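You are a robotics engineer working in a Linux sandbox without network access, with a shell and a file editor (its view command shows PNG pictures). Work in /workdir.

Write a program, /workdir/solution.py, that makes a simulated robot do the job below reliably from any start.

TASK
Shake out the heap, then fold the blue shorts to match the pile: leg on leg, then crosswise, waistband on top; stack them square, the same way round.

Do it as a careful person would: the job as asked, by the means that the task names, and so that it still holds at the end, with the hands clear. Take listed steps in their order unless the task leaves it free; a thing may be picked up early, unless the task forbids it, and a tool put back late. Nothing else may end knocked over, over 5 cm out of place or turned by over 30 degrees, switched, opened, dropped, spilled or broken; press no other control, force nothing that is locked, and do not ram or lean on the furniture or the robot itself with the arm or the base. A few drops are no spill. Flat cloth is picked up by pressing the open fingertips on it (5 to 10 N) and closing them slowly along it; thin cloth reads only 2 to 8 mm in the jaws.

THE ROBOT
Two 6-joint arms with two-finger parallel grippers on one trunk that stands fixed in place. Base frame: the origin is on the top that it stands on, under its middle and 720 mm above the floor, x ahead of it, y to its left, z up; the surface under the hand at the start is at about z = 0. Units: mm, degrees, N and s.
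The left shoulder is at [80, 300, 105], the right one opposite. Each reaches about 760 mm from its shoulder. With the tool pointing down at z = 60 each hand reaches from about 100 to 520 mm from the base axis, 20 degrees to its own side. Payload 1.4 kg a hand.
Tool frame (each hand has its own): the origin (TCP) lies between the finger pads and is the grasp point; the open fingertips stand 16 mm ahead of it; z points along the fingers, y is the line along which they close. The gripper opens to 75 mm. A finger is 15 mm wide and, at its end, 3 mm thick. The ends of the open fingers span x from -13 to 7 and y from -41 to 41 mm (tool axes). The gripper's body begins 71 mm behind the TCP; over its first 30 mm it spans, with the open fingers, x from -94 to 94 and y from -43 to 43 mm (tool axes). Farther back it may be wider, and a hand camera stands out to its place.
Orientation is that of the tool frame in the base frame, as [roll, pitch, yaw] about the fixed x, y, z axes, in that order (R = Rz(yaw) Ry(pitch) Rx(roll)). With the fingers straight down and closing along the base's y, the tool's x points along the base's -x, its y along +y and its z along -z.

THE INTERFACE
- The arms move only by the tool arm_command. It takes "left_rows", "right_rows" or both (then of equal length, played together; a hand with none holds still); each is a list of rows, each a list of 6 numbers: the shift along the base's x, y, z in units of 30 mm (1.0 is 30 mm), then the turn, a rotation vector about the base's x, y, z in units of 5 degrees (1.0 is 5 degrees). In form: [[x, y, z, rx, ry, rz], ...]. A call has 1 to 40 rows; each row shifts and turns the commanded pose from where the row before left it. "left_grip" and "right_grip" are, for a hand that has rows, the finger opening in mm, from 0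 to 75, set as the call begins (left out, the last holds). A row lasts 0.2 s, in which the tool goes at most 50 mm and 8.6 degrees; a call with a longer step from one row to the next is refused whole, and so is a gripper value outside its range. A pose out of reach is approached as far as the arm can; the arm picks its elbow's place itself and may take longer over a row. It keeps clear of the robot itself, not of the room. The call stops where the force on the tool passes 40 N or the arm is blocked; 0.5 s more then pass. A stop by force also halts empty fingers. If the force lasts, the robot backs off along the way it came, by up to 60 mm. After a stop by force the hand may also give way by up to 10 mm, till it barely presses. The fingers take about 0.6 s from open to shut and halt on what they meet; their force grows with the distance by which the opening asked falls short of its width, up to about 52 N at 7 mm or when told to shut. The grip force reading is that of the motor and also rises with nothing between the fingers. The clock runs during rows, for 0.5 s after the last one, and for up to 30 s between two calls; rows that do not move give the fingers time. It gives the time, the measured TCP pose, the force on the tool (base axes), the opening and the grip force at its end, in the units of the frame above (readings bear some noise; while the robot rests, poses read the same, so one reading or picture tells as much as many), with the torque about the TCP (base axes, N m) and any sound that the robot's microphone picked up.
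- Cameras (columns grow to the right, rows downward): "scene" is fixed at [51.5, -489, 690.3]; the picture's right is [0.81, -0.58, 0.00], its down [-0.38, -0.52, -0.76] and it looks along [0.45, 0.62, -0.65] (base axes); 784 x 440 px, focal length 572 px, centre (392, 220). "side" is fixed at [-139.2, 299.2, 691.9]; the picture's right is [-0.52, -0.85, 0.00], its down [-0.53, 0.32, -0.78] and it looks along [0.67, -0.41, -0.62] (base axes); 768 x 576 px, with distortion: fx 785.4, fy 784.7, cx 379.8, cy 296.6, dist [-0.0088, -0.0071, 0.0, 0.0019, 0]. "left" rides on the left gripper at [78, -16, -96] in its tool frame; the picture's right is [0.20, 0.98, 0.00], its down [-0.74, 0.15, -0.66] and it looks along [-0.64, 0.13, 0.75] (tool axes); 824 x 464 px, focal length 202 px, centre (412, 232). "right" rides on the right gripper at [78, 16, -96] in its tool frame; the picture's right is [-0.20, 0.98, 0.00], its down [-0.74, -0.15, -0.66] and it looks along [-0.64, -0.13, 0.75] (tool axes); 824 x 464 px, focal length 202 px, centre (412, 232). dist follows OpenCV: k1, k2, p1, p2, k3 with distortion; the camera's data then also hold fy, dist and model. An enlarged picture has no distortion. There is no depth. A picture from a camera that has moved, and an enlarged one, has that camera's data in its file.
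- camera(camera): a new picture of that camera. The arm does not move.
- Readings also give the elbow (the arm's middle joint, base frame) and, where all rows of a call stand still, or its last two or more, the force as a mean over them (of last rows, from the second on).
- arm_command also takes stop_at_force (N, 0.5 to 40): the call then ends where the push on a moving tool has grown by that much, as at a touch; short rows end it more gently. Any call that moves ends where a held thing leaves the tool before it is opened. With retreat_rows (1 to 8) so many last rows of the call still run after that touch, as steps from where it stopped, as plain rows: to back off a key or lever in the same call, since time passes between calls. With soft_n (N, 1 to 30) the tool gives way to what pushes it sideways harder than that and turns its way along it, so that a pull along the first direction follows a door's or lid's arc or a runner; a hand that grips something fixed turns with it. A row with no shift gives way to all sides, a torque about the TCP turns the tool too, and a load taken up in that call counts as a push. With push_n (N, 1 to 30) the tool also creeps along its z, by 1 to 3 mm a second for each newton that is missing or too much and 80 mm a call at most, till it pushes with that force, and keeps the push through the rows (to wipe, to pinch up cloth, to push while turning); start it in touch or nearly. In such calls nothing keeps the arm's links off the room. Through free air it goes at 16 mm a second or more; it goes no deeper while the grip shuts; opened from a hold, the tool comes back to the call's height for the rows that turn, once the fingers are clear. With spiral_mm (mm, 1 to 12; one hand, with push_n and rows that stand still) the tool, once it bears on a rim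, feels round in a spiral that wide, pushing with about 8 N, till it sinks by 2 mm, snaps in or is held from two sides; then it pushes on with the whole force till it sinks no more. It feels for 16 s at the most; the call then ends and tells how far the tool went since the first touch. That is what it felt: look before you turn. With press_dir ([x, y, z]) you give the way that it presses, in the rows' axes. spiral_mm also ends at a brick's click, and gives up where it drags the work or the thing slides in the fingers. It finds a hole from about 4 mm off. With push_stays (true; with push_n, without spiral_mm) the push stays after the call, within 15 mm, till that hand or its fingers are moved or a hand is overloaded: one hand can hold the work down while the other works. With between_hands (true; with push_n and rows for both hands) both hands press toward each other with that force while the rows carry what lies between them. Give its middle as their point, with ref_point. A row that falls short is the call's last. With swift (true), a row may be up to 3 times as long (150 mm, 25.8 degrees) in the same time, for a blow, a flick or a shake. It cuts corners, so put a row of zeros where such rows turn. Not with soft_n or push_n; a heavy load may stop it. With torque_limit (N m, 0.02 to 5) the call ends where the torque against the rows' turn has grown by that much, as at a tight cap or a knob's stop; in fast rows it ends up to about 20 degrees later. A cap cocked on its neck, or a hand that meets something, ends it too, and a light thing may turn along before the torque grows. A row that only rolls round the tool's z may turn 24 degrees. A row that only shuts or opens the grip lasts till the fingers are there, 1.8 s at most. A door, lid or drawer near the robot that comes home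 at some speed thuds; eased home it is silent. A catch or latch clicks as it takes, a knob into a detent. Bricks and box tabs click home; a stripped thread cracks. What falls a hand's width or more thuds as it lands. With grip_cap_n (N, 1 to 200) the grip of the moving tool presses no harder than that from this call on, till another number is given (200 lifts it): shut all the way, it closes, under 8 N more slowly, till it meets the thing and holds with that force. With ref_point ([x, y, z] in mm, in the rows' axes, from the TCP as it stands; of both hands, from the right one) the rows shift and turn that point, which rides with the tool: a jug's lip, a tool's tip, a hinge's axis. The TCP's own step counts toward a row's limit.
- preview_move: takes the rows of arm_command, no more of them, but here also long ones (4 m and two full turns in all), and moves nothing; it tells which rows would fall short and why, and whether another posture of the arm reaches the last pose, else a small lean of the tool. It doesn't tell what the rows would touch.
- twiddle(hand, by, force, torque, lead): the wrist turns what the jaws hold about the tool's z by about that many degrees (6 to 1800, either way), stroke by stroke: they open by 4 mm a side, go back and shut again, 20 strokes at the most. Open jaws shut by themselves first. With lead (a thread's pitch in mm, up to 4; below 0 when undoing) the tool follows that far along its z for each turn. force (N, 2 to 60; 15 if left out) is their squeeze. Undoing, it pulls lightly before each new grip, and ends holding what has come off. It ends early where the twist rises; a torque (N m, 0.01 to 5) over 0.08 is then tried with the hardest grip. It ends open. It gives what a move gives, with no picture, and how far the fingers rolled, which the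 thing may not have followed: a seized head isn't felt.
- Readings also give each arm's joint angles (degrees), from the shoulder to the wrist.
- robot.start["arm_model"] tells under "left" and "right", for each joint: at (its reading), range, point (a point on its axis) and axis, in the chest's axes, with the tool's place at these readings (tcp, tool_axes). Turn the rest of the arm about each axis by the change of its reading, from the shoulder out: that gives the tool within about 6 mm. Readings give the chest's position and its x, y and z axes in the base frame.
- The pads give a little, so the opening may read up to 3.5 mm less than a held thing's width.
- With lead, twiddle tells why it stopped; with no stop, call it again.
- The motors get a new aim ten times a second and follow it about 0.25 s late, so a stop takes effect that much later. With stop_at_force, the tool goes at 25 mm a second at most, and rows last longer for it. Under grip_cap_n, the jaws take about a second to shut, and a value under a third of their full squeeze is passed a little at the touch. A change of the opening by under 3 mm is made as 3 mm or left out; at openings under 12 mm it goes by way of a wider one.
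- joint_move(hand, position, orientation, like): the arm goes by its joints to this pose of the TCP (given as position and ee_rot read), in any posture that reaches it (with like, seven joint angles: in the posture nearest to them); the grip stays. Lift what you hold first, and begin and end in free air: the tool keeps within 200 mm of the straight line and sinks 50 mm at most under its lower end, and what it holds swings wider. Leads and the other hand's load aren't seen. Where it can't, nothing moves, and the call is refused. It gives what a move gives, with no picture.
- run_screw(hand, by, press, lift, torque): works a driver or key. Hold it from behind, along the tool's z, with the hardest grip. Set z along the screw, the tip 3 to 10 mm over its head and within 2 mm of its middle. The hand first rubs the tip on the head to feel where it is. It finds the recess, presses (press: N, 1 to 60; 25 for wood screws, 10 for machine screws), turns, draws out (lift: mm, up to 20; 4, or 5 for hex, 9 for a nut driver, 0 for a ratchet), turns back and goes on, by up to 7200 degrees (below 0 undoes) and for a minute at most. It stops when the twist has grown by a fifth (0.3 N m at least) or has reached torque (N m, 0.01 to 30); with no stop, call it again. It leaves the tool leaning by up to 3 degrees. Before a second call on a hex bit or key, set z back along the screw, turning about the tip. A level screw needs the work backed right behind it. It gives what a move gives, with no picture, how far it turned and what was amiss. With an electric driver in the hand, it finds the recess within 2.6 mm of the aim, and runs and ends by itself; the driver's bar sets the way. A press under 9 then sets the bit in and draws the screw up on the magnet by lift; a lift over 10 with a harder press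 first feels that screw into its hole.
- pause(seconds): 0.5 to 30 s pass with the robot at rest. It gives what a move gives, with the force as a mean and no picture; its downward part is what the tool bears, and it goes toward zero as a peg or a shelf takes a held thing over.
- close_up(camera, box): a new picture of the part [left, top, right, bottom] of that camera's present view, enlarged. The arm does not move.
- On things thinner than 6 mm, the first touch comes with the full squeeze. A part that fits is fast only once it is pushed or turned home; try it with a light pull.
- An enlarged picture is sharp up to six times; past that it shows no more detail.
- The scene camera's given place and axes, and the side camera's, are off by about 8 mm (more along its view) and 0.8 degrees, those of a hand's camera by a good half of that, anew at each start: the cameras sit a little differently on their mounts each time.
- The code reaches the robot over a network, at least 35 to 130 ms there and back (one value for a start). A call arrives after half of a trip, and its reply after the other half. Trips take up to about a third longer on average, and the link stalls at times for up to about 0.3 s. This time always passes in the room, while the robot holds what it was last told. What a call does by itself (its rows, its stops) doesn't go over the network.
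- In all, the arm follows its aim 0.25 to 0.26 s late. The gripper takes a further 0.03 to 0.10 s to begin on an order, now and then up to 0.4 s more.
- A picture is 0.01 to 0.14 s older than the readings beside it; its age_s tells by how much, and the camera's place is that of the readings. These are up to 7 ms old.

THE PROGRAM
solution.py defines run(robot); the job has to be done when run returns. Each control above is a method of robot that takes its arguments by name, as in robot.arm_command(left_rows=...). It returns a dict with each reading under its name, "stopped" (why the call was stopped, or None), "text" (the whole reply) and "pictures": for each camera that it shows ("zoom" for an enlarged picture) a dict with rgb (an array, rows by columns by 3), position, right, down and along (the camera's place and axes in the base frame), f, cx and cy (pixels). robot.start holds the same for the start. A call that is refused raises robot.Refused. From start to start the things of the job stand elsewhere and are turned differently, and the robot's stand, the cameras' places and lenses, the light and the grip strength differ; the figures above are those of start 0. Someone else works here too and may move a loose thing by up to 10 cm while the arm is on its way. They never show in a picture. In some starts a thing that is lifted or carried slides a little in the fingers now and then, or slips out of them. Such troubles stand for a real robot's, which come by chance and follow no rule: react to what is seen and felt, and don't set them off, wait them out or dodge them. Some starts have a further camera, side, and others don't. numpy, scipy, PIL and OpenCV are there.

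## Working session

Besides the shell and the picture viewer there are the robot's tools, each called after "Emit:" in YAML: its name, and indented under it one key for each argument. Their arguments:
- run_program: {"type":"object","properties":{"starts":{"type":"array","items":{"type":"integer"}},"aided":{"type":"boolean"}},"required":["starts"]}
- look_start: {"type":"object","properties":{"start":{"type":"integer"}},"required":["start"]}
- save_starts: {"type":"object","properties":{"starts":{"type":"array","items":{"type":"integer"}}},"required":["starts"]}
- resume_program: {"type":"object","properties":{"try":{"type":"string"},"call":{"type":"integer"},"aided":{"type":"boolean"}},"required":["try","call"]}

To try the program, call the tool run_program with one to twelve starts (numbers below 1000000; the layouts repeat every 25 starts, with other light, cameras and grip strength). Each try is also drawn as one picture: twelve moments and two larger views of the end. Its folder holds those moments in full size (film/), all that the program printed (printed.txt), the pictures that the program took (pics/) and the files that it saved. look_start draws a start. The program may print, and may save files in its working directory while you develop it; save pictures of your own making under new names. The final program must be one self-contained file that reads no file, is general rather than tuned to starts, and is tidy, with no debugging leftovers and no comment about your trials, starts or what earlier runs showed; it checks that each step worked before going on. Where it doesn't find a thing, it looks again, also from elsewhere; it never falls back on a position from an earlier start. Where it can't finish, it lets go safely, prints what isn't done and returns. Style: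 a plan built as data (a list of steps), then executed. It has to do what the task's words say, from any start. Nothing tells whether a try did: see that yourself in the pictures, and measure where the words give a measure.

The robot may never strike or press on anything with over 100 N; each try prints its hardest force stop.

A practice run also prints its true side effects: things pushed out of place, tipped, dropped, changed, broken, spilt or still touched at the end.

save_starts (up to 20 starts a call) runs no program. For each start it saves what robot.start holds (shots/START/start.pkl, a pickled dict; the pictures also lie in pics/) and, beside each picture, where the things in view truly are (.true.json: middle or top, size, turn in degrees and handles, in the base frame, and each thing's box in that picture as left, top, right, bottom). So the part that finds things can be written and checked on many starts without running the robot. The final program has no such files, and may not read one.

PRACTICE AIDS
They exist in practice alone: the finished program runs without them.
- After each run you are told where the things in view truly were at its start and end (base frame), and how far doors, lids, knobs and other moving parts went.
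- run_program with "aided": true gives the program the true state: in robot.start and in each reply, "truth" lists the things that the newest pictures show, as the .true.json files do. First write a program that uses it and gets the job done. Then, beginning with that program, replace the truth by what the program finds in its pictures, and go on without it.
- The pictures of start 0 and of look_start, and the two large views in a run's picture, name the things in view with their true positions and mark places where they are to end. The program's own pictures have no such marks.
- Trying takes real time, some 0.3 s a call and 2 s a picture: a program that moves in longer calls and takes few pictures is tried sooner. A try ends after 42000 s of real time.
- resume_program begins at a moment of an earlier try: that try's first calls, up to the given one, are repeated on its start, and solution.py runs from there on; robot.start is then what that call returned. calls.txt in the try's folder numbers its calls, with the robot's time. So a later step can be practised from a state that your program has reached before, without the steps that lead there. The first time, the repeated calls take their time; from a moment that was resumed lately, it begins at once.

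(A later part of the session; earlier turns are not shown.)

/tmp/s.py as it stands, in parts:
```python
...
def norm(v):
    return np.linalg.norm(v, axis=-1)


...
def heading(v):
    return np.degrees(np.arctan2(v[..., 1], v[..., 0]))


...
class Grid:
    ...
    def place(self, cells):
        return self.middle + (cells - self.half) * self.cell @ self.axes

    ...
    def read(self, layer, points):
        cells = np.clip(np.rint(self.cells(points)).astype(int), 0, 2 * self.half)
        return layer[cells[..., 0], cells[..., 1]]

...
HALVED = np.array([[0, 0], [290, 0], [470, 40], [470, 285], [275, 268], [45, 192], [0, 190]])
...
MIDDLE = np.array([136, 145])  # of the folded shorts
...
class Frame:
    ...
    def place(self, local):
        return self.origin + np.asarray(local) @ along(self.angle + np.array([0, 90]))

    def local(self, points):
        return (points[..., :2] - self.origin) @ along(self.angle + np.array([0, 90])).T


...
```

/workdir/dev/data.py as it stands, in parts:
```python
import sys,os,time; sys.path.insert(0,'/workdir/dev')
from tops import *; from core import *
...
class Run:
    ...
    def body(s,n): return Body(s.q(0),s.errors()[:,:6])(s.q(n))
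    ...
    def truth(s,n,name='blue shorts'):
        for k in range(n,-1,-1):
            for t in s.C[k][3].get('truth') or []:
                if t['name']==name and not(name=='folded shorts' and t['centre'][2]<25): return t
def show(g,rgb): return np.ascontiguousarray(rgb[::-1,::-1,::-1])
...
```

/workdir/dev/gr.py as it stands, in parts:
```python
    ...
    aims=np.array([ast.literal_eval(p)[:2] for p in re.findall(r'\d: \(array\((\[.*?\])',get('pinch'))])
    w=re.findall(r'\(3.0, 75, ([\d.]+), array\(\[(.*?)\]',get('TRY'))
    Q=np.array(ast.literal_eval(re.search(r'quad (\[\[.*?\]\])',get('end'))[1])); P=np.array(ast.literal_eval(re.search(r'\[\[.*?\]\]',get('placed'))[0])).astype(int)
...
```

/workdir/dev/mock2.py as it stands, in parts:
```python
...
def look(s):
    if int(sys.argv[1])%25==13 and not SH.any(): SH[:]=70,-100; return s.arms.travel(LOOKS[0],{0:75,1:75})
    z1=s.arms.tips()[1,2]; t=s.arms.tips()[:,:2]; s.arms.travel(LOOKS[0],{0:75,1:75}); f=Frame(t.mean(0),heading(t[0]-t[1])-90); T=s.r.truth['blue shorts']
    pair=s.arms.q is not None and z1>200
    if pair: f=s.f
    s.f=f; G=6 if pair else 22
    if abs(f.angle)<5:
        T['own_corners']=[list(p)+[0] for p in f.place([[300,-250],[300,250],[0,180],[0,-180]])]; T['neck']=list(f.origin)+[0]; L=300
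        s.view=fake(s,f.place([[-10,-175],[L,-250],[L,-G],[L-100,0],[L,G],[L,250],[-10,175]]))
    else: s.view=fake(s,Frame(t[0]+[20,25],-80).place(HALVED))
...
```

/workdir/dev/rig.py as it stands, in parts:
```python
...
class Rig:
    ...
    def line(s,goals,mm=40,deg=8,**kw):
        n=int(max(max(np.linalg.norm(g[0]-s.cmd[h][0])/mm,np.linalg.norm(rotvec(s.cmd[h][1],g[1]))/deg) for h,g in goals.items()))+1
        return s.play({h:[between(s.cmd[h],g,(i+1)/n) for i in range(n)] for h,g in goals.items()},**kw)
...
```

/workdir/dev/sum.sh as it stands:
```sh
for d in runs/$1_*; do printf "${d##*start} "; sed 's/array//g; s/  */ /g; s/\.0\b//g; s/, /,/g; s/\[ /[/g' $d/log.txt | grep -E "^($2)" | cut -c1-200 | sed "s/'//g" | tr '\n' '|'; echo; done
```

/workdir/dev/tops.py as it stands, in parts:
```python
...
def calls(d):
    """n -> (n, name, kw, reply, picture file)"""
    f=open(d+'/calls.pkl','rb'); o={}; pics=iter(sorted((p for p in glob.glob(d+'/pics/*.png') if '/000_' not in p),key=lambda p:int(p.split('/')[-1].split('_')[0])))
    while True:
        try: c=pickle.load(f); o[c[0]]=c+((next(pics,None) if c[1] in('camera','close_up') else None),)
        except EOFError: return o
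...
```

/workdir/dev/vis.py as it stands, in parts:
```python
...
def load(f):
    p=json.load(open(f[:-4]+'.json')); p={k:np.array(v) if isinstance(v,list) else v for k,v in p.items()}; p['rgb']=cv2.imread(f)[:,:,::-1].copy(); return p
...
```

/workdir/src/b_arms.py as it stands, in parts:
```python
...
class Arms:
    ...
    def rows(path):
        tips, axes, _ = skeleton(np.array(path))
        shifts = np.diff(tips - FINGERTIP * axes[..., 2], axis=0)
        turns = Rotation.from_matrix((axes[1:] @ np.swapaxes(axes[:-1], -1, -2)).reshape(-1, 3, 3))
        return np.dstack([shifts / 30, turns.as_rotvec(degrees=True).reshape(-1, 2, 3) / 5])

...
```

```bash
cd /workdir; cat > /tmp/s2.py <<'E'
import sys; sys.path.insert(0,'/workdir/dev')
from data import *
import re,itertools
D=pickle.load(open('dev/views.pkl','rb')); rows=[]
for (r,s),g in itertools.groupby(D,key=lambda d:(d['run'],d['s'])):
    g=list(g); sp=[d for i,d in enumerate(g) if d['k'] in('pair','MI') and g[i-1]['k']=='first']; hf=[d for d in g if d['k']=='half']
    if not sp or 'wc' not in sp[0]: continue
    d=sp[0]; l,rr=d['wc']; W=Frame((l+rr)/2,heading(l-rr)-90); line=W.local(d['outline'])
    f=lambda sg:(np.percentile(line[(sg*line[:,1]>60)&(sg*line[:,1]<160)&(line[:,0]>120),0],50))
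    L=open(f'runs/{r:03d}_start{s}/log.txt').read(); e=re.findall(r'^edges \[(.*?)\]',L,re.M)
    out=0
    if hf:
        F=Frame(*hf[0]['fit'][:2]); ln=F.local(hf[0]['outline']); dist=np.array([-cv2.pointPolygonTest(np.float32(HALVED),tuple(map(float,p)),True) for p in ln]); out=(round(hf[0]['fit'][2],3),round(dist.max()),round(dist.min()),F.local(hf[0]['oc']).round().astype(int).tolist())
    rows.append((min(d['legs']),f"{r}/{s} legs {np.round(d['legs']).astype(int)} far {f(1):.0f} {f(-1):.0f} w {norm(l-rr):.0f} half {out} e {e[-1] if e else ''}"))
for k,t in sorted(rows): print(t.replace(', ',',').replace('. ',' '))
E
python3 /tmp/s2.py
```

```text
36/354 legs [112 249] far 349 368 w 372 half (np.float64(0.885),24,-56,[[471,267],[483,39],[57,177],[1,180],[4,11]]) e -26 -27 268 287.
35/316 legs [262 145] far 301 329 w 358 half (np.float64(0.878),37,-26,[[504,213],[462,273],[-2,159],[137,81],[10,-4]]) e  -6 -21.
37/371 legs [168 260] far 352 354 w 344 half (np.float64(0.898),67,-36,[[481,249],[452,267],[23,180],[40,205],[77,220]]) e -12 -11 274 293.
40/377 legs [169 262] far 308 354 w 351 half (np.float64(0.919),32,-23,[[476,247],[443,270],[-1,166],[10,164],[26,7]]) e  -8 -17 274 297.
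37/374 legs [173 206] far 310 306 w 351 half (np.float64(0.922),26,-17,[[477,260],[472,252],[14,169],[21,159],[16,5]]) e  -8  -9 286 297.
40/376 legs [262 174] far 351 379 w 344 half (np.float64(0.922),28,-16,[[492,251],[479,259],[15,164],[59,133],[23,-2]]) e  -6 -15 272 297.
40/380 legs [263 175] far 297 322 w 346 half (np.float64(0.931),26,-17,[[476,255],[459,255],[-6,167],[93,112],[5,6]]) e -12  -5 272 291.
40/379 legs [176 245] far 350 373 w 368 half (np.float64(0.907),33,-40,[[481,255],[462,264],[6,164],[22,186],[6,7]]) e -22  47 290 365.
42/384 legs [257 180] far 342 373 w 338 half (np.float64(0.923),24,-19,[[473,252],[475,257],[22,167],[6,161],[16,21]]) e -0 -9 13  7.
42/385 legs [248 182] far 350 381 w 337 half (np.float64(0.929),21,-16,[[449,269],[475,251],[21,156],[8,181],[19,4]]) e -8 -5 15 15.
43/394 legs [183 277] far 347 355 w 360 half (np.float64(0.927),29,-18,[[480,257],[457,263],[0,164],[66,132],[23,-3]]) e -22  -9   1  21.
36/359 legs [184 274] far 244 321 w 410 half (np.float64(0.875),31,-23,[[495,250],[451,241],[11,120],[28,199],[43,18]]) e  -4 -11 278 311.
40/401 legs [187 285] far 335 389 w 339 half (np.float64(0.914),26,-16,[[488,262],[462,260],[10,155],[15,174],[14,2]]) e  -4 -11 280 297.
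40/404 legs [187 246] far 321 355 w 377 half (np.float64(0.875),37,-32,[[507,260],[471,269],[26,165],[49,197],[27,16]]) e -26 -11 284 295.
42/390 legs [214 190] far 332 361 w 337 half (np.float64(0.919),28,-25,[[474,269],[459,258],[6,159],[101,102],[14,-5]]) e   0 -11   5  13.
37/369 legs [191 256] far 373 396 w 363 half (np.float64(0.902),31,-18,[[485,264],[459,258],[12,157],[19,180],[12,11]]) e -10  -3 286 303.
42/387 legs [194 246] far 337 348 w 345 half (np.float64(0.909),23,-32,[[436,214],[467,261],[14,161],[7,173],[25,2]]) e -50   9 -37   1.
42/393 legs [195 265] far 335 353 w 354 half (np.float64(0.913),32,-16,[[476,269],[474,251],[2,172],[68,123],[11,7]]) e -6 -7 -1 17.
43/376 legs [197 208] far 319 348 w 354 half (np.float64(0.925),24,-15,[[485,245],[467,251],[12,154],[17,174],[14,22]]) e -20  -1  -5   3.
35/346 legs [197 270] far 350 354 w 349 half (np.float64(0.934),15,-19,[[378,265],[473,277],[19,182],[95,140],[22,19]]) e  -4 -17.
43/395 legs [198 268] far 286 319 w 353 half (np.float64(0.931),18,-21,[[472,257],[468,262],[0,168],[116,104],[15,-5]]) e -16  -7   1   9.
35/301 legs [201 282] far 343 388 w 346 half (np.float64(0.924),25,-14,[[483,261],[467,253],[6,158],[13,167],[29,-12]]) e -6 -5.
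37/365 legs [229 202] far 352 382 w 357 half (np.float64(0.931),26,-14,[[472,261],[470,269],[4,172],[96,116],[17,7]]) e  -6 -15 288 297.
40/375 legs [258 203] far 340 353 w 361 half (np.float64(0.92),34,-17,[[478,199],[454,268],[-1,158],[21,166],[18,-11]]) e -20 -85 274 299.
36/361 legs [205 251] far 310 323 w 356 half (np.float64(0.902),29,-22,[[474,258],[472,219],[13,161],[75,123],[16,3]]) e  -4  -9 272 293.
35/304 legs [237 205] far 324 367 w 362 half (np.float64(0.88),33,-56,[[465,225],[471,272],[11,173],[20,176],[22,5]]) e -12 -13.
37/368 legs [206 246] far 336 351 w 359 half (np.float64(0.925),28,-12,[[471,275],[471,253],[26,171],[23,172],[8,5]]) e -16  -7 274 293.
35/321 legs [257 210] far 343 353 w 349 half (np.float64(0.933),24,-19,[[488,254],[465,272],[19,165],[16,195],[20,7]]) e  -4 -19.
37/364 legs [230 211] far 328 339 w 335 half (np.float64(0.925),36,-18,[[471,252],[464,264],[4,172],[67,131],[9,11]]) e -12 -15 282 295.
40/409 legs [256 214] far 342 355 w 336 half (np.float64(0.917),28,-21,[[470,185],[470,251],[13,166],[6,176],[35,8]]) e -12 -17 286 293.
42/381 legs [257 217] far 343 358 w 354 half (np.float64(0.914),32,-19,[[490,227],[462,267],[-4,169],[14,174],[7,3]]) e  -8 -11  17   9.
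42/383 legs [217 238] far 345 370 w 366 half (np.float64(0.913),44,-20,[[484,217],[459,265],[9,158],[24,191],[6,11]]) e -8 -5 13  3.
37/373 legs [232 219] far 326 350 w 360 half (np.float64(0.883),42,-26,[[468,207],[448,270],[30,174],[63,197],[49,209]]) e -16 -23 280 289.
42/391 legs [221 275] far 292 343 w 343 half (np.float64(0.923),29,-17,[[470,252],[472,248],[8,162],[13,167],[24,-1]]) e -4 -5 11 17.
42/382 legs [227 247] far 325 346 w 364 half (np.float64(0.889),31,-37,[[491,265],[460,259],[5,165],[91,118],[15,12]]) e -8 -1  9 17.
43/377 legs [231 272] far 311 337 w 355 half (np.float64(0.922),30,-25,[[475,257],[462,263],[14,157],[69,138],[16,-5]]) e -8 -9 -3  7.
35/318 legs [232 273] far 353 373 w 356 half (np.float64(0.918),21,-22,[[476,267],[462,247],[8,163],[111,116],[13,2]]) e  -8 -11.
40/405 legs [252 233] far 302 332 w 350 half (np.float64(0.922),29,-19,[[487,221],[462,266],[-3,168],[85,114],[9,2]]) e -12 -27 270 291.
37/366 legs [233 273] far 285 313 w 363 half (np.float64(0.903),29,-27,[[484,260],[461,248],[12,154],[95,114],[16,2]]) e  -8 -13 270 297.
36/358 legs [233 240] far 350 364 w 367 half (np.float64(0.871),35,-28,[[475,272],[474,237],[15,154],[5,190],[10,11]]) e -18 -11 282 313.
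43/398 legs [237 259] far 354 367 w 354 half (np.float64(0.913),30,-18,[[464,212],[470,253],[19,169],[11,163],[15,1]]) e -24  -9  -3  13.
40/378 legs [237 273] far 305 331 w 357 half (np.float64(0.929),25,-23,[[474,255],[459,258],[6,153],[105,101],[12,0]]) e -24 -13 280 295.
42/389 legs [239 276] far 315 338 w 365 half (np.float64(0.869),37,-23,[[473,264],[475,215],[20,171],[97,131],[13,4]]) e  -4 -17  13  11.
35/303 legs [242 243] far 316 322 w 349 half (np.float64(0.927),30,-17,[[480,256],[463,251],[20,156],[11,175],[22,4]]) e  -0 -23.
42/392 legs [242 284] far 281 340 w 347 half (np.float64(0.903),29,-25,[[478,264],[466,244],[1,155],[117,94],[8,3]]) e   2 -19  11   9.
43/378 legs [242 270] far 308 345 w 348 half (np.float64(0.922),29,-17,[[492,231],[467,251],[14,152],[21,184],[22,6]]) e  -8 -13   9  11.
35/302 legs [242 275] far 369 385 w 348 half (np.float64(0.916),23,-22,[[477,259],[471,251],[7,159],[60,128],[27,0]]) e  -8 -15.
36/351 legs [247 281] far 353 390 w 331 half (np.float64(0.925),31,-17,[[485,242],[459,257],[7,158],[29,146],[24,4]]) e  -8  -5 280 275.
37/362 legs [248 254] far 328 330 w 360 half (np.float64(0.931),27,-21,[[472,242],[452,256],[6,160],[49,128],[20,-5]]) e -10 -19 286 289.
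36/360 legs [254 249] far 343 372 w 346 half (np.float64(0.908),35,-21,[[472,230],[469,248],[23,158],[5,171],[20,5]]) e -14 -21 276 277.
35/300 legs [249 253] far 333 350 w 357 half (np.float64(0.919),23,-16,[[478,232],[471,264],[4,168],[10,171],[19,1]]) e -12 -13.
35/306 legs [255 251] far 332 350 w 361 half (np.float64(0.922),26,-18,[[466,209],[473,260],[14,172],[7,164],[21,5]]) e -12 -13.
37/370 legs [277 253] far 322 329 w 344 half (np.float64(0.928),27,-21,[[468,235],[478,252],[16,161],[51,130],[12,10]]) e -14  -1 276 299.
43/380 legs [254 266] far 298 328 w 360 half (np.float64(0.915),23,-19,[[469,264],[477,234],[23,172],[3,171],[13,2]]) e -14 -19  -5  -1.
43/399 legs [255 267] far 303 332 w 350 half (np.float64(0.914),31,-17,[[472,260],[472,250],[20,165],[81,122],[12,13]]) e -18 -25   3  15.
40/410 legs [255 269] far 337 384 w 350 half (np.float64(0.924),24,-18,[[469,261],[475,236],[15,171],[3,173],[13,-1]]) e  -8 -11 282 299.
43/375 legs [265 256] far 346 364 w 357 half (np.float64(0.931),23,-15,[[463,261],[472,250],[10,167],[10,173],[16,-3]]) e -20 -15  -5  13.
43/379 legs [268 256] far 347 380 w 360 half (np.float64(0.902),34,-45,[[490,252],[464,257],[12,163],[58,129],[13,9]]) e -22  -3  19  21.
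36/355 legs [258 273] far 297 329 w 339 half (np.float64(0.908),35,-21,[[478,247],[470,245],[8,170],[45,135],[16,10]]) e  -8 -15 286 277.
36/350 legs [267 259] far 344 364 w 355 half (np.float64(0.91),30,-12,[[471,265],[477,244],[16,169],[0,173],[24,0]]) e -10 -23 278 293.
36/357 legs [260 260] far 351 370 w 355 half (np.float64(0.923),20,-27,[[484,265],[462,266],[-2,155],[104,126],[18,9]]) e  -8 -15 278 291.
40/400 legs [272 264] far 336 350 w 352 half (np.float64(0.916),29,-21,[[469,268],[474,255],[17,176],[51,106],[11,11]]) e -20 -17 276 293.
42/386 legs [276 272] far 307 317 w 354 half (np.float64(0.928),28,-13,[[482,256],[474,256],[20,179],[104,121],[20,15]]) e  -6 -11  11   5.
37/367 legs [285 277] far 292 334 w 367 half (np.float64(0.915),23,-23,[[490,255],[461,266],[16,163],[94,127],[11,13]]) e  -8  -7 268 299.
```

```bash
cd /workdir; python3 - <<'E'
import glob,re
for r in range(36,44):
  for d in sorted(glob.glob(f'runs/{r:03d}_*')):
    try: L=open(d+'/log.txt').read().split('\n')
    except: continue
    o=[]
    for i,l in enumerate(L):
        if l.startswith('TRY') and re.search(r'\((3\.\d+|2\.\d+), 60,|\(2\.85, 75',l):
            o.append(l.split()[1]+':'+' '.join(f"{'LR'[int(h)]}{w}" for h,w in re.findall(r'(\d): \([\d.]+, \d+, ([\d.]+)',l)))
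            nx=[re.findall(r'F\[.*?(-?\d+)\.\] w([\d.]+)/(\d+)',m) for m in L[i-1:i+5] if m.startswith('#') and ' w' in m]
            last=nx
    if o: print(r,d[-3:],' '.join(o),'| Fz',last[0][0][0],last[0][1][0],'| then',' '.join(x[0][1] for x in last[1:]),'R',last[-1][1][1])
E
```

```text
36 350 7:L4.4 R3.3 | Fz 11 13 | then 4.4 4.4 4.4 R 3.0
36 351 7:L4.6 R3.7 | Fz 14 8 | then 4.4 4.3 4.3 R 3.7
36 354 7:L4.4 R5.0 | Fz 12 13 | then 4.4 4.2 4.2 R 4.6
36 355 7:L7.9 R3.4 | Fz 13 10 | then 7.7 7.4 7.2 R 3.4
36 357 7:L4.3 R3.5 | Fz 14 10 | then 4.3 4.3 4.3 R 3.5
36 358 7:L4.6 R3.2 | Fz 15 13 | then 4.6 4.4 4.4 R 3.2
36 359 7:L4.6 R3.3 | Fz 15 10 | then 4.4 4.4 4.4 R 3.3
36 360 7:L4.5 R3.6 | Fz 16 9 | then 4.5 4.5 4.5 R 3.6
36 361 7:L7.0 R3.8 | Fz 13 12 | then 6.3 4.2 4.2 R 3.8
37 362 7:L4.5 R4.7 | Fz 13 6 | then 4.4 4.3 4.3 R 4.3
37 364 7:L7.6 R4.0 | Fz 13 14 | then 7.6 4.2 4.2 R 4.0
37 365 7:L4.3 R3.6 | Fz 17 10 | then 4.3 4.3 4.3 R 3.6
37 366 7:L4.3 R3.2 | Fz 11 11 | then 4.3 4.3 4.3 R 3.2
37 367 7:L7.0 R3.7 | Fz 11 9 | then 6.7 4.1 4.1 R 3.3
37 368 7:L4.4 R4.2 | Fz 15 9 | then 4.4 4.2 4.2 R 4.2
37 369 7:L6.9 R3.5 | Fz 14 13 | then 6.6 6.4 6.4 R 3.5
37 370 7:L7.3 R4.2 | Fz 13 11 | then 7.3 6.7 6.7 R 4.2
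37 371 7:L8.2 R3.4 | Fz 17 7 | then 7.8 2.7 2.7 R 3.2
37 373 7:L7.8 R4.5 | Fz 14 14 | then 7.5 2.6 2.6 R 3.9
37 374 7:L4.8 R3.4 | Fz 14 9 | then 4.8 4.8 4.8 R 3.4
40 375 7:L5.9 R5.6 | Fz 15 8 | then 5.6 4.9 4.9 R 5.2
40 376 7:L4.8 R3.7 | Fz 18 13 | then 4.4 4.4 4.4 R 3.7
40 377 7:L4.6 R3.5 | Fz 13 13 | then 4.3 4.3 4.3 R 3.5
40 378 7:L5.3 R3.8 | Fz 12 11 | then 5.0 4.6 4.6 R 3.8
40 379 7:L4.2 R3.5 | Fz 12 9 | then 4.2 3.8 3.8 R 3.5
40 380 7:L7.2 R3.9 | Fz 14 10 | then 6.9 4.2 4.2 R 3.9
40 400 7:L4.2 R3.4 | Fz 13 11 | then 4.2 4.2 4.2 R 3.4
40 401 7:L5.8 R3.2 | Fz 14 8 | then 4.9 4.1 4.1 R 2.9
40 404 7:L4.1 R4.2 | Fz 13 9 | then 4.1 3.9 3.9 R 4.1
40 405 7:L7.3 R4.8 | Fz 13 15 | then 6.7 4.6 4.6 R 4.8
40 409 7:L9.8 R4.8 | Fz 13 13 | then 8.8 4.6 4.6 R 4.8
40 410 7:L4.3 R3.5 | Fz 14 10 | then 4.3 4.2 4.2 R 3.5
42 381 7:L6.9 R4.6 | Fz 12 10 | then 4.4 4.4 4.4 R 4.4
42 382 7:L4.5 R3.2 | Fz 11 11 | then 4.4 4.3 4.3 R 3.3
42 383 7:L4.2 R5.1 | Fz 16 11 | then 4.2 4.2 4.2 R 5.1
42 384 7:L6.1 R3.8 | Fz 10 10 | then 5.8 5.1 5.1 R 3.8
42 385 7:L5.8 R3.7 | Fz 14 10 | then 5.1 4.8 4.8 R 3.7
42 386 7:L4.8 R4.1 | Fz 14 12 | then 4.4 4.4 4.4 R 4.1
42 387 7:L5.0 R3.8 | Fz 15 13 | then 4.9 4.7 4.7 R 3.8
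42 389 7:L4.5 R2.4 4:R2.8 4:R3.1 | Fz 17 21 | then 4.5 4.2 4.2 R 3.1
42 390 7:L4.7 R3.6 | Fz 15 10 | then 4.5 4.3 4.3 R 3.4
42 391 7:L4.5 R3.5 | Fz 11 14 | then 4.5 4.2 4.2 R 3.5
42 392 7:L4.5 R3.8 | Fz 11 12 | then 4.4 4.2 4.2 R 3.5
42 393 7:L5.3 R3.6 | Fz 12 11 | then 4.6 4.3 4.3 R 3.6
43 375 7:L4.2 R3.5 | Fz 10 10 | then 4.2 3.8 3.8 R 3.5
43 376 7:L4.1 R4.1 | Fz 13 13 | then 4.1 3.3 3.3 R 3.7
43 377 7:L4.6 R3.5 | Fz 13 12 | then 4.3 4.3 4.3 R 3.5
43 378 7:L6.7 R5.0 | Fz 15 12 | then 5.3 4.8 4.8 R 4.3
43 379 7:L4.2 R3.5 | Fz 13 10 | then 4.2 3.8 3.8 R 3.5
43 380 7:L5.1 R3.9 | Fz 13 11 | then 5.0 4.7 4.7 R 3.9
43 394 7:L4.8 R3.9 | Fz 15 11 | then 4.8 4.8 4.8 R 3.6
43 395 7:L4.8 R4.2 | Fz 12 12 | then 4.8 4.5 4.5 R 4.2
43 398 7:L4.3 R3.6 | Fz 13 11 | then 4.3 4.3 4.3 R 3.6
43 399 7:L4.5 R3.6 | Fz 15 10 | then 4.5 4.2 4.2 R 3.6
```

```bash
cd /workdir; cat > /tmp/n1.py <<'E'
import sys; sys.path.insert(0,'/workdir/dev')
from data import *
import re
for r in (42,43):
  for d in sorted(glob.glob(f'runs/{r:03d}_*')):
    s=int(d.split('start')[1]); L=open(d+'/log.txt').read().split('\n')
    I=[i for i,l in enumerate(L) if l.startswith('grips')]
    if not I: continue
    R=Run(f'{r:03d}',s); i=I[0]; n=int(L[i-1].split()[0][1:]); j=next(k for k in range(i,len(L)) if L[k].startswith('placed')); m=int(L[j-1].split()[0][1:])
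    t=R.truth(7,'folded shorts'); F=Frame(np.array(t['centre'][:2]),t['yaw']-90); F=Frame(F.place(-MIDDLE),F.angle)
    def oc(k): T=R.truth(k); return np.array(T['own_corners']+[T['neck']])
    tr=[l for l in L[:i] if l.startswith('TRY')][-1]; w=re.findall(r'75, ([\d.]+)',tr)
    h=n+2  # hanging, after the peek
    tips=R.body(h)[0]; o=oc(h); o0=oc(n-8)
    hal=[l for l in L if l.startswith('halved')][0].split()
    e=oc(m+6)
    print(s,w,L[i][6:].replace('.0','').replace(', ',','),'hang neck',np.r_[F.local(o[4])-F.local(tips[1]),o[4,2]-tips[1,2]].round(),'d',round(norm(o[4]-tips[1])),'placed R',F.local(R.body(m)[0][1]).round(),'neck',F.local(oc(m)[4]).round(),'->',F.local(e[4]).round(),'cor',F.local(e[2]).round(),F.local(e[3]).round())
E
python3 /tmp/n1.py | sed 's/\. */ /g; s/  */ /g'
```

```text
381 ['7 6', '9 9'] [[261,235],[225,35]] 198 198 hang neck [ -56 -31 -223 ] d 232 placed R [236 35 ] neck [ 7 -5 ] -> [ 6 -7 ] cor [ 2 162 ] [ 6 162 ]
382 ['5 6', '8 0'] [[254,248],[229,38]] 206 203 hang neck [ -27 -2 -237 ] d 238 placed R [232 21 ] neck [-6 20 ] -> [-6 20 ] cor [ 4 169 ] [ 10 200 ]
383 ['5 8', '9 0'] [[250,230],[226,52]] 174 181 hang neck [ -73 -20 -219 ] d 231 placed R [229 43 ] neck [-3 27 ] -> [-5 27 ] cor [ 9 167 ] [ 22 207 ]
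384 ['7 4', '9 0'] [[253,241],[217,48]] 192 192 hang neck [ -52 -13 -211 ] d 218 placed R [232 41 ] neck [18 13 ] -> [17 12 ] cor [ 22 158 ] [ 33 140 ]
385 ['6 1', '6 1'] [[257,246],[225,48]] 196 199 hang neck [ -69 -33 -209 ] d 222 placed R [231 39 ] neck [11 1 ] -> [11 0 ] cor [ 25 151 ] [ 1 176 ]
386 ['5 9', '7 8'] [[255,242],[224,48]] 191 195 hang neck [ -46 -38 -210 ] d 218 placed R [234 39 ] neck [19 -0 ] -> [21 -4 ] cor [ 28 157 ] [ 51 139 ]
387 ['8 1', '7 6'] [[256,248],[224,48]] 198 198 hang neck [ -40 -49 -196 ] d 206 placed R [228 28 ] neck [ 31 -21 ] -> [ 30 -22 ] cor [ 5 143 ] [ 63 147 ]
389 ['7 3', '8 4'] [[250,236],[221,33]] 201 202 hang neck [ -41 -23 -181 ] d 187 placed R [227 29 ] neck [36 2 ] -> [35 2 ] cor [ 43 168 ] [ 39 188 ]
390 ['5 8', '6 5'] [[254,239],[223,42]] 195 201 hang neck [ -33 -56 -214 ] d 224 placed R [233 38 ] neck [ 9 -7 ] -> [ 9 -7 ] cor [ 10 159 ] [ 34 145 ]
391 ['6 1', '7 7'] [[250,241],[219,48]] 190 190 hang neck [ -77 -29 -204 ] d 220 placed R [230 40 ] neck [14 3 ] -> [14 2 ] cor [ 1 169 ] [ 37 161 ]
392 ['6 0', '7 0'] [[244,228],[222,51]] 173 172 hang neck [ -26 -44 -197 ] d 203 placed R [228 43 ] neck [ 27 -14 ] -> [ 27 -16 ] cor [ 18 150 ] [ 46 128 ]
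393 ['5 6', '7 9'] [[243,245],[222,45]] 196 196 hang neck [ -46 -16 -218 ] d 224 placed R [229 30 ] neck [ 6 -2 ] -> [ 2 -2 ] cor [ -6 162 ] [ 42 142 ]
375 ['5 9', '6 6'] [[254,235],[217,42]] 192 196 hang neck [ -65 -36 -218 ] d 230 placed R [219 39 ] neck [-3 -7 ] -> [-4 -8 ] cor [ -9 167 ] [-16 163 ]
376 ['5 5', '7 0'] [[253,241],[221,56]] 182 184 hang neck [ -58 -21 -208 ] d 217 placed R [227 50 ] neck [-3 28 ] -> [-5 26 ] cor [-10 155 ] [-18 184 ]
377 ['6 1', '8 4'] [[250,237],[213,51]] 185 186 hang neck [ -53 -44 -210 ] d 221 placed R [216 48 ] neck [ 4 -8 ] -> [ 3 -9 ] cor [ -6 155 ] [ 29 144 ]
378 ['9 6', '9 6'] [[255,233],[226,46]] 184 189 hang neck [ -72 -30 -210 ] d 224 placed R [229 34 ] neck [ 8 -3 ] -> [ 8 -3 ] cor [ 5 143 ] [ 7 178 ]
379 ['7 7', '7 3'] [[252,237],[222,53]] 181 189 hang neck [ -22 -24 -236 ] d 238 placed R [216 38 ] neck [-18 32 ] -> [-19 33 ] cor [ 17 159 ] [ 14 175 ]
380 ['6 4', '8 0'] [[249,247],[227,42]] 201 200 hang neck [ -72 -42 -199 ] d 216 placed R [224 31 ] neck [ 10 -18 ] -> [ 9 -21 ] cor [ 0 150 ] [-13 151 ]
394 ['5 6', '7 0'] [[257,241],[221,53]] 186 185 hang neck [ -66 -47 -195 ] d 211 placed R [220 40 ] neck [ 15 -14 ] -> [ 14 -16 ] cor [-13 150 ] [ 6 156 ]
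395 ['9 0', '6 1'] [[251,233],[217,50]] 181 184 hang neck [ -45 -43 -223 ] d 232 placed R [217 40 ] neck [-6 -9 ] -> [-10 -9 ] cor [-16 163 ] [ 45 136 ]
398 ['5 8', '9 4'] [[258,243],[221,43]] 198 198 hang neck [ -92 -18 -217 ] d 236 placed R [221 34 ] neck [-8 -6 ] -> [-9 -7 ] cor [ -2 167 ] [-15 162 ]
399 ['7 8', '9 2'] [[254,238],[221,60]] 176 177 hang neck [ -94 -36 -209 ] d 232 placed R [223 46 ] neck [-2 -9 ] -> [ -4 -10 ] cor [ -2 144 ] [ 28 119 ]
```

```bash
cd /workdir; for s in 423 424 425 426 428 429 430 431 432 433; do python3 - $s <<'E'
import sys
L=[l.split() for l in open(f'runs/044_start{sys.argv[1]}/calls.txt')]
z=max(i for i,l in enumerate(L) if l[3]=='close_up')
t=[float(l[1]) for l in L]
print(sys.argv[1],' '.join(f"{L[i][3][0]}{t[i]-t[i-1]:.1f}" for i in range(z+1,z+30)))
E
done; sh dev/sum.sh 042 "TRY.*75" | sed 's/,(\[[^]]*\]))//g' | cut -c1-250 | grep "4 {"
```

```text
423 c0.1 a3.7 c0.1 c0.2 a1.2 a1.0 a0.8 a1.6 a3.7 a1.4 a0.8 a1.5 a6.7 a5.4 a0.8 a1.1 a5.6 a1.7 a3.8 a0.8 c0.1 c0.2 a2.9 a0.8 c0.1 a4.1 a2.4 a1.5 a2.1
424 c0.1 a3.5 c0.1 c0.1 a1.4 a0.7 a1.6 a3.9 a0.8 a0.7 a1.5 a6.7 a5.0 a0.8 a0.7 a5.6 a1.7 a3.8 a0.8 c0.1 c0.0 a2.9 a0.8 c0.0 a4.1 a2.4 a1.4 a1.8 a2.4
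425 c0.1 a3.8 c0.1 c0.1 a1.3 a0.8 a0.9 a1.6 a3.5 a0.8 a0.9 a1.4 a6.5 a5.2 a1.0 a0.9 a1.0 a1.7 a3.9 a0.8 c0.1 c0.1 a3.0 a0.8 c0.1 a4.1 a2.5 a1.6 a2.0
426 c0.0 a3.8 c0.0 c0.1 a1.6 a0.8 a0.7 a2.2 a5.1 a1.3 a0.9 a1.8 a6.5 a8.4 a1.2 a0.9 a1.3 a1.8 a3.8 a0.8 c0.0 c0.1 a2.8 a0.8 c0.0 a4.0 c0.0 c0.1 a1.3
428 c0.1 a3.6 c0.1 c0.1 a1.3 a0.8 a0.8 a1.7 a3.5 a0.8 a0.8 a1.5 a6.5 a4.8 a0.9 a0.9 a1.0 a1.6 a3.8 a0.8 c0.1 c0.1 a3.0 a0.8 c0.0 a4.1 c0.1 c0.1 a1.2
429 c0.1 a3.8 c0.0 c0.1 a1.4 a0.8 a0.8 a1.6 a3.4 a0.8 a0.7 a1.4 a6.6 a5.9 a0.8 a0.8 a0.9 a2.2 a4.1 a0.7 c0.1 c0.0 a3.0 a0.7 c0.1 a3.8 a2.4 a1.4 a1.6
430 c0.1 a3.7 c0.1 c0.1 a1.5 a0.8 a0.9 a1.7 a3.4 a1.1 a0.8 a1.7 a6.8 a4.7 a1.0 a0.9 a2.0 a1.7 a3.9 j0.9 a0.8 c0.1 c0.2 a3.0 a0.8 c0.1 a4.1 c0.2 c0.1
431 c0.1 a3.7 c0.1 c0.0 a1.3 a0.8 a1.7 a4.3 a0.8 a0.7 a1.7 a6.7 a5.3 a0.8 a0.8 a1.3 a1.7 a3.8 a0.7 c0.1 c0.1 a2.9 a0.7 c0.1 a3.9 a2.4 a1.4 a1.9 a2.3
432 c0.0 a3.6 c0.1 c0.1 a1.4 a0.7 a1.6 a3.3 a0.7 a0.7 a1.4 a7.0 a6.0 a0.7 a0.7 a1.0 a1.6 a4.1 a0.7 c0.1 c0.0 a2.9 a0.7 c0.1 a3.6 a2.4 a1.4 a1.7 a2.4
433 c0.1 a3.6 c0.0 c0.1 a1.3 a0.8 a0.7 a1.6 a3.3 a0.7 a0.7 a1.4 a6.5 a5.8 a0.7 a1.0 a0.9 a1.8 a4.0 a0.7 c0.1 c0.0 a2.8 a0.7 c0.1 a3.9 a2.3 a1.4 a1.9
389 TRY 7 {0: (3.5,60,4.5,1: (2.85,75,2.4}|TRY 4 {1: (2.85,75,2.8}|TRY 4 {1: (2.85,75,3.1}|TRY 7 {0: (4.5,75,3.1,1: (3.5,75,5.9}|TRY 4 {0: (4.5,75,3.8}|TRY 4 {0: (4.5,75,4.2}|TRY 7 {0: (4,75,7.3,1: (3.5,75,8.4}|
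392 TRY 7 {0: (3.5,60,4.5,1: (2.85,75,3.8}|TRY 7 {0: (4.5,75,2.9,1: (3.5,75,5.7}|TRY 4 {0: (4.5,75,3.1}|TRY 4 {0: (4.5,75,3.1}|TRY 7 {0: (4,75,6,1: (3.5,75,7}|
```

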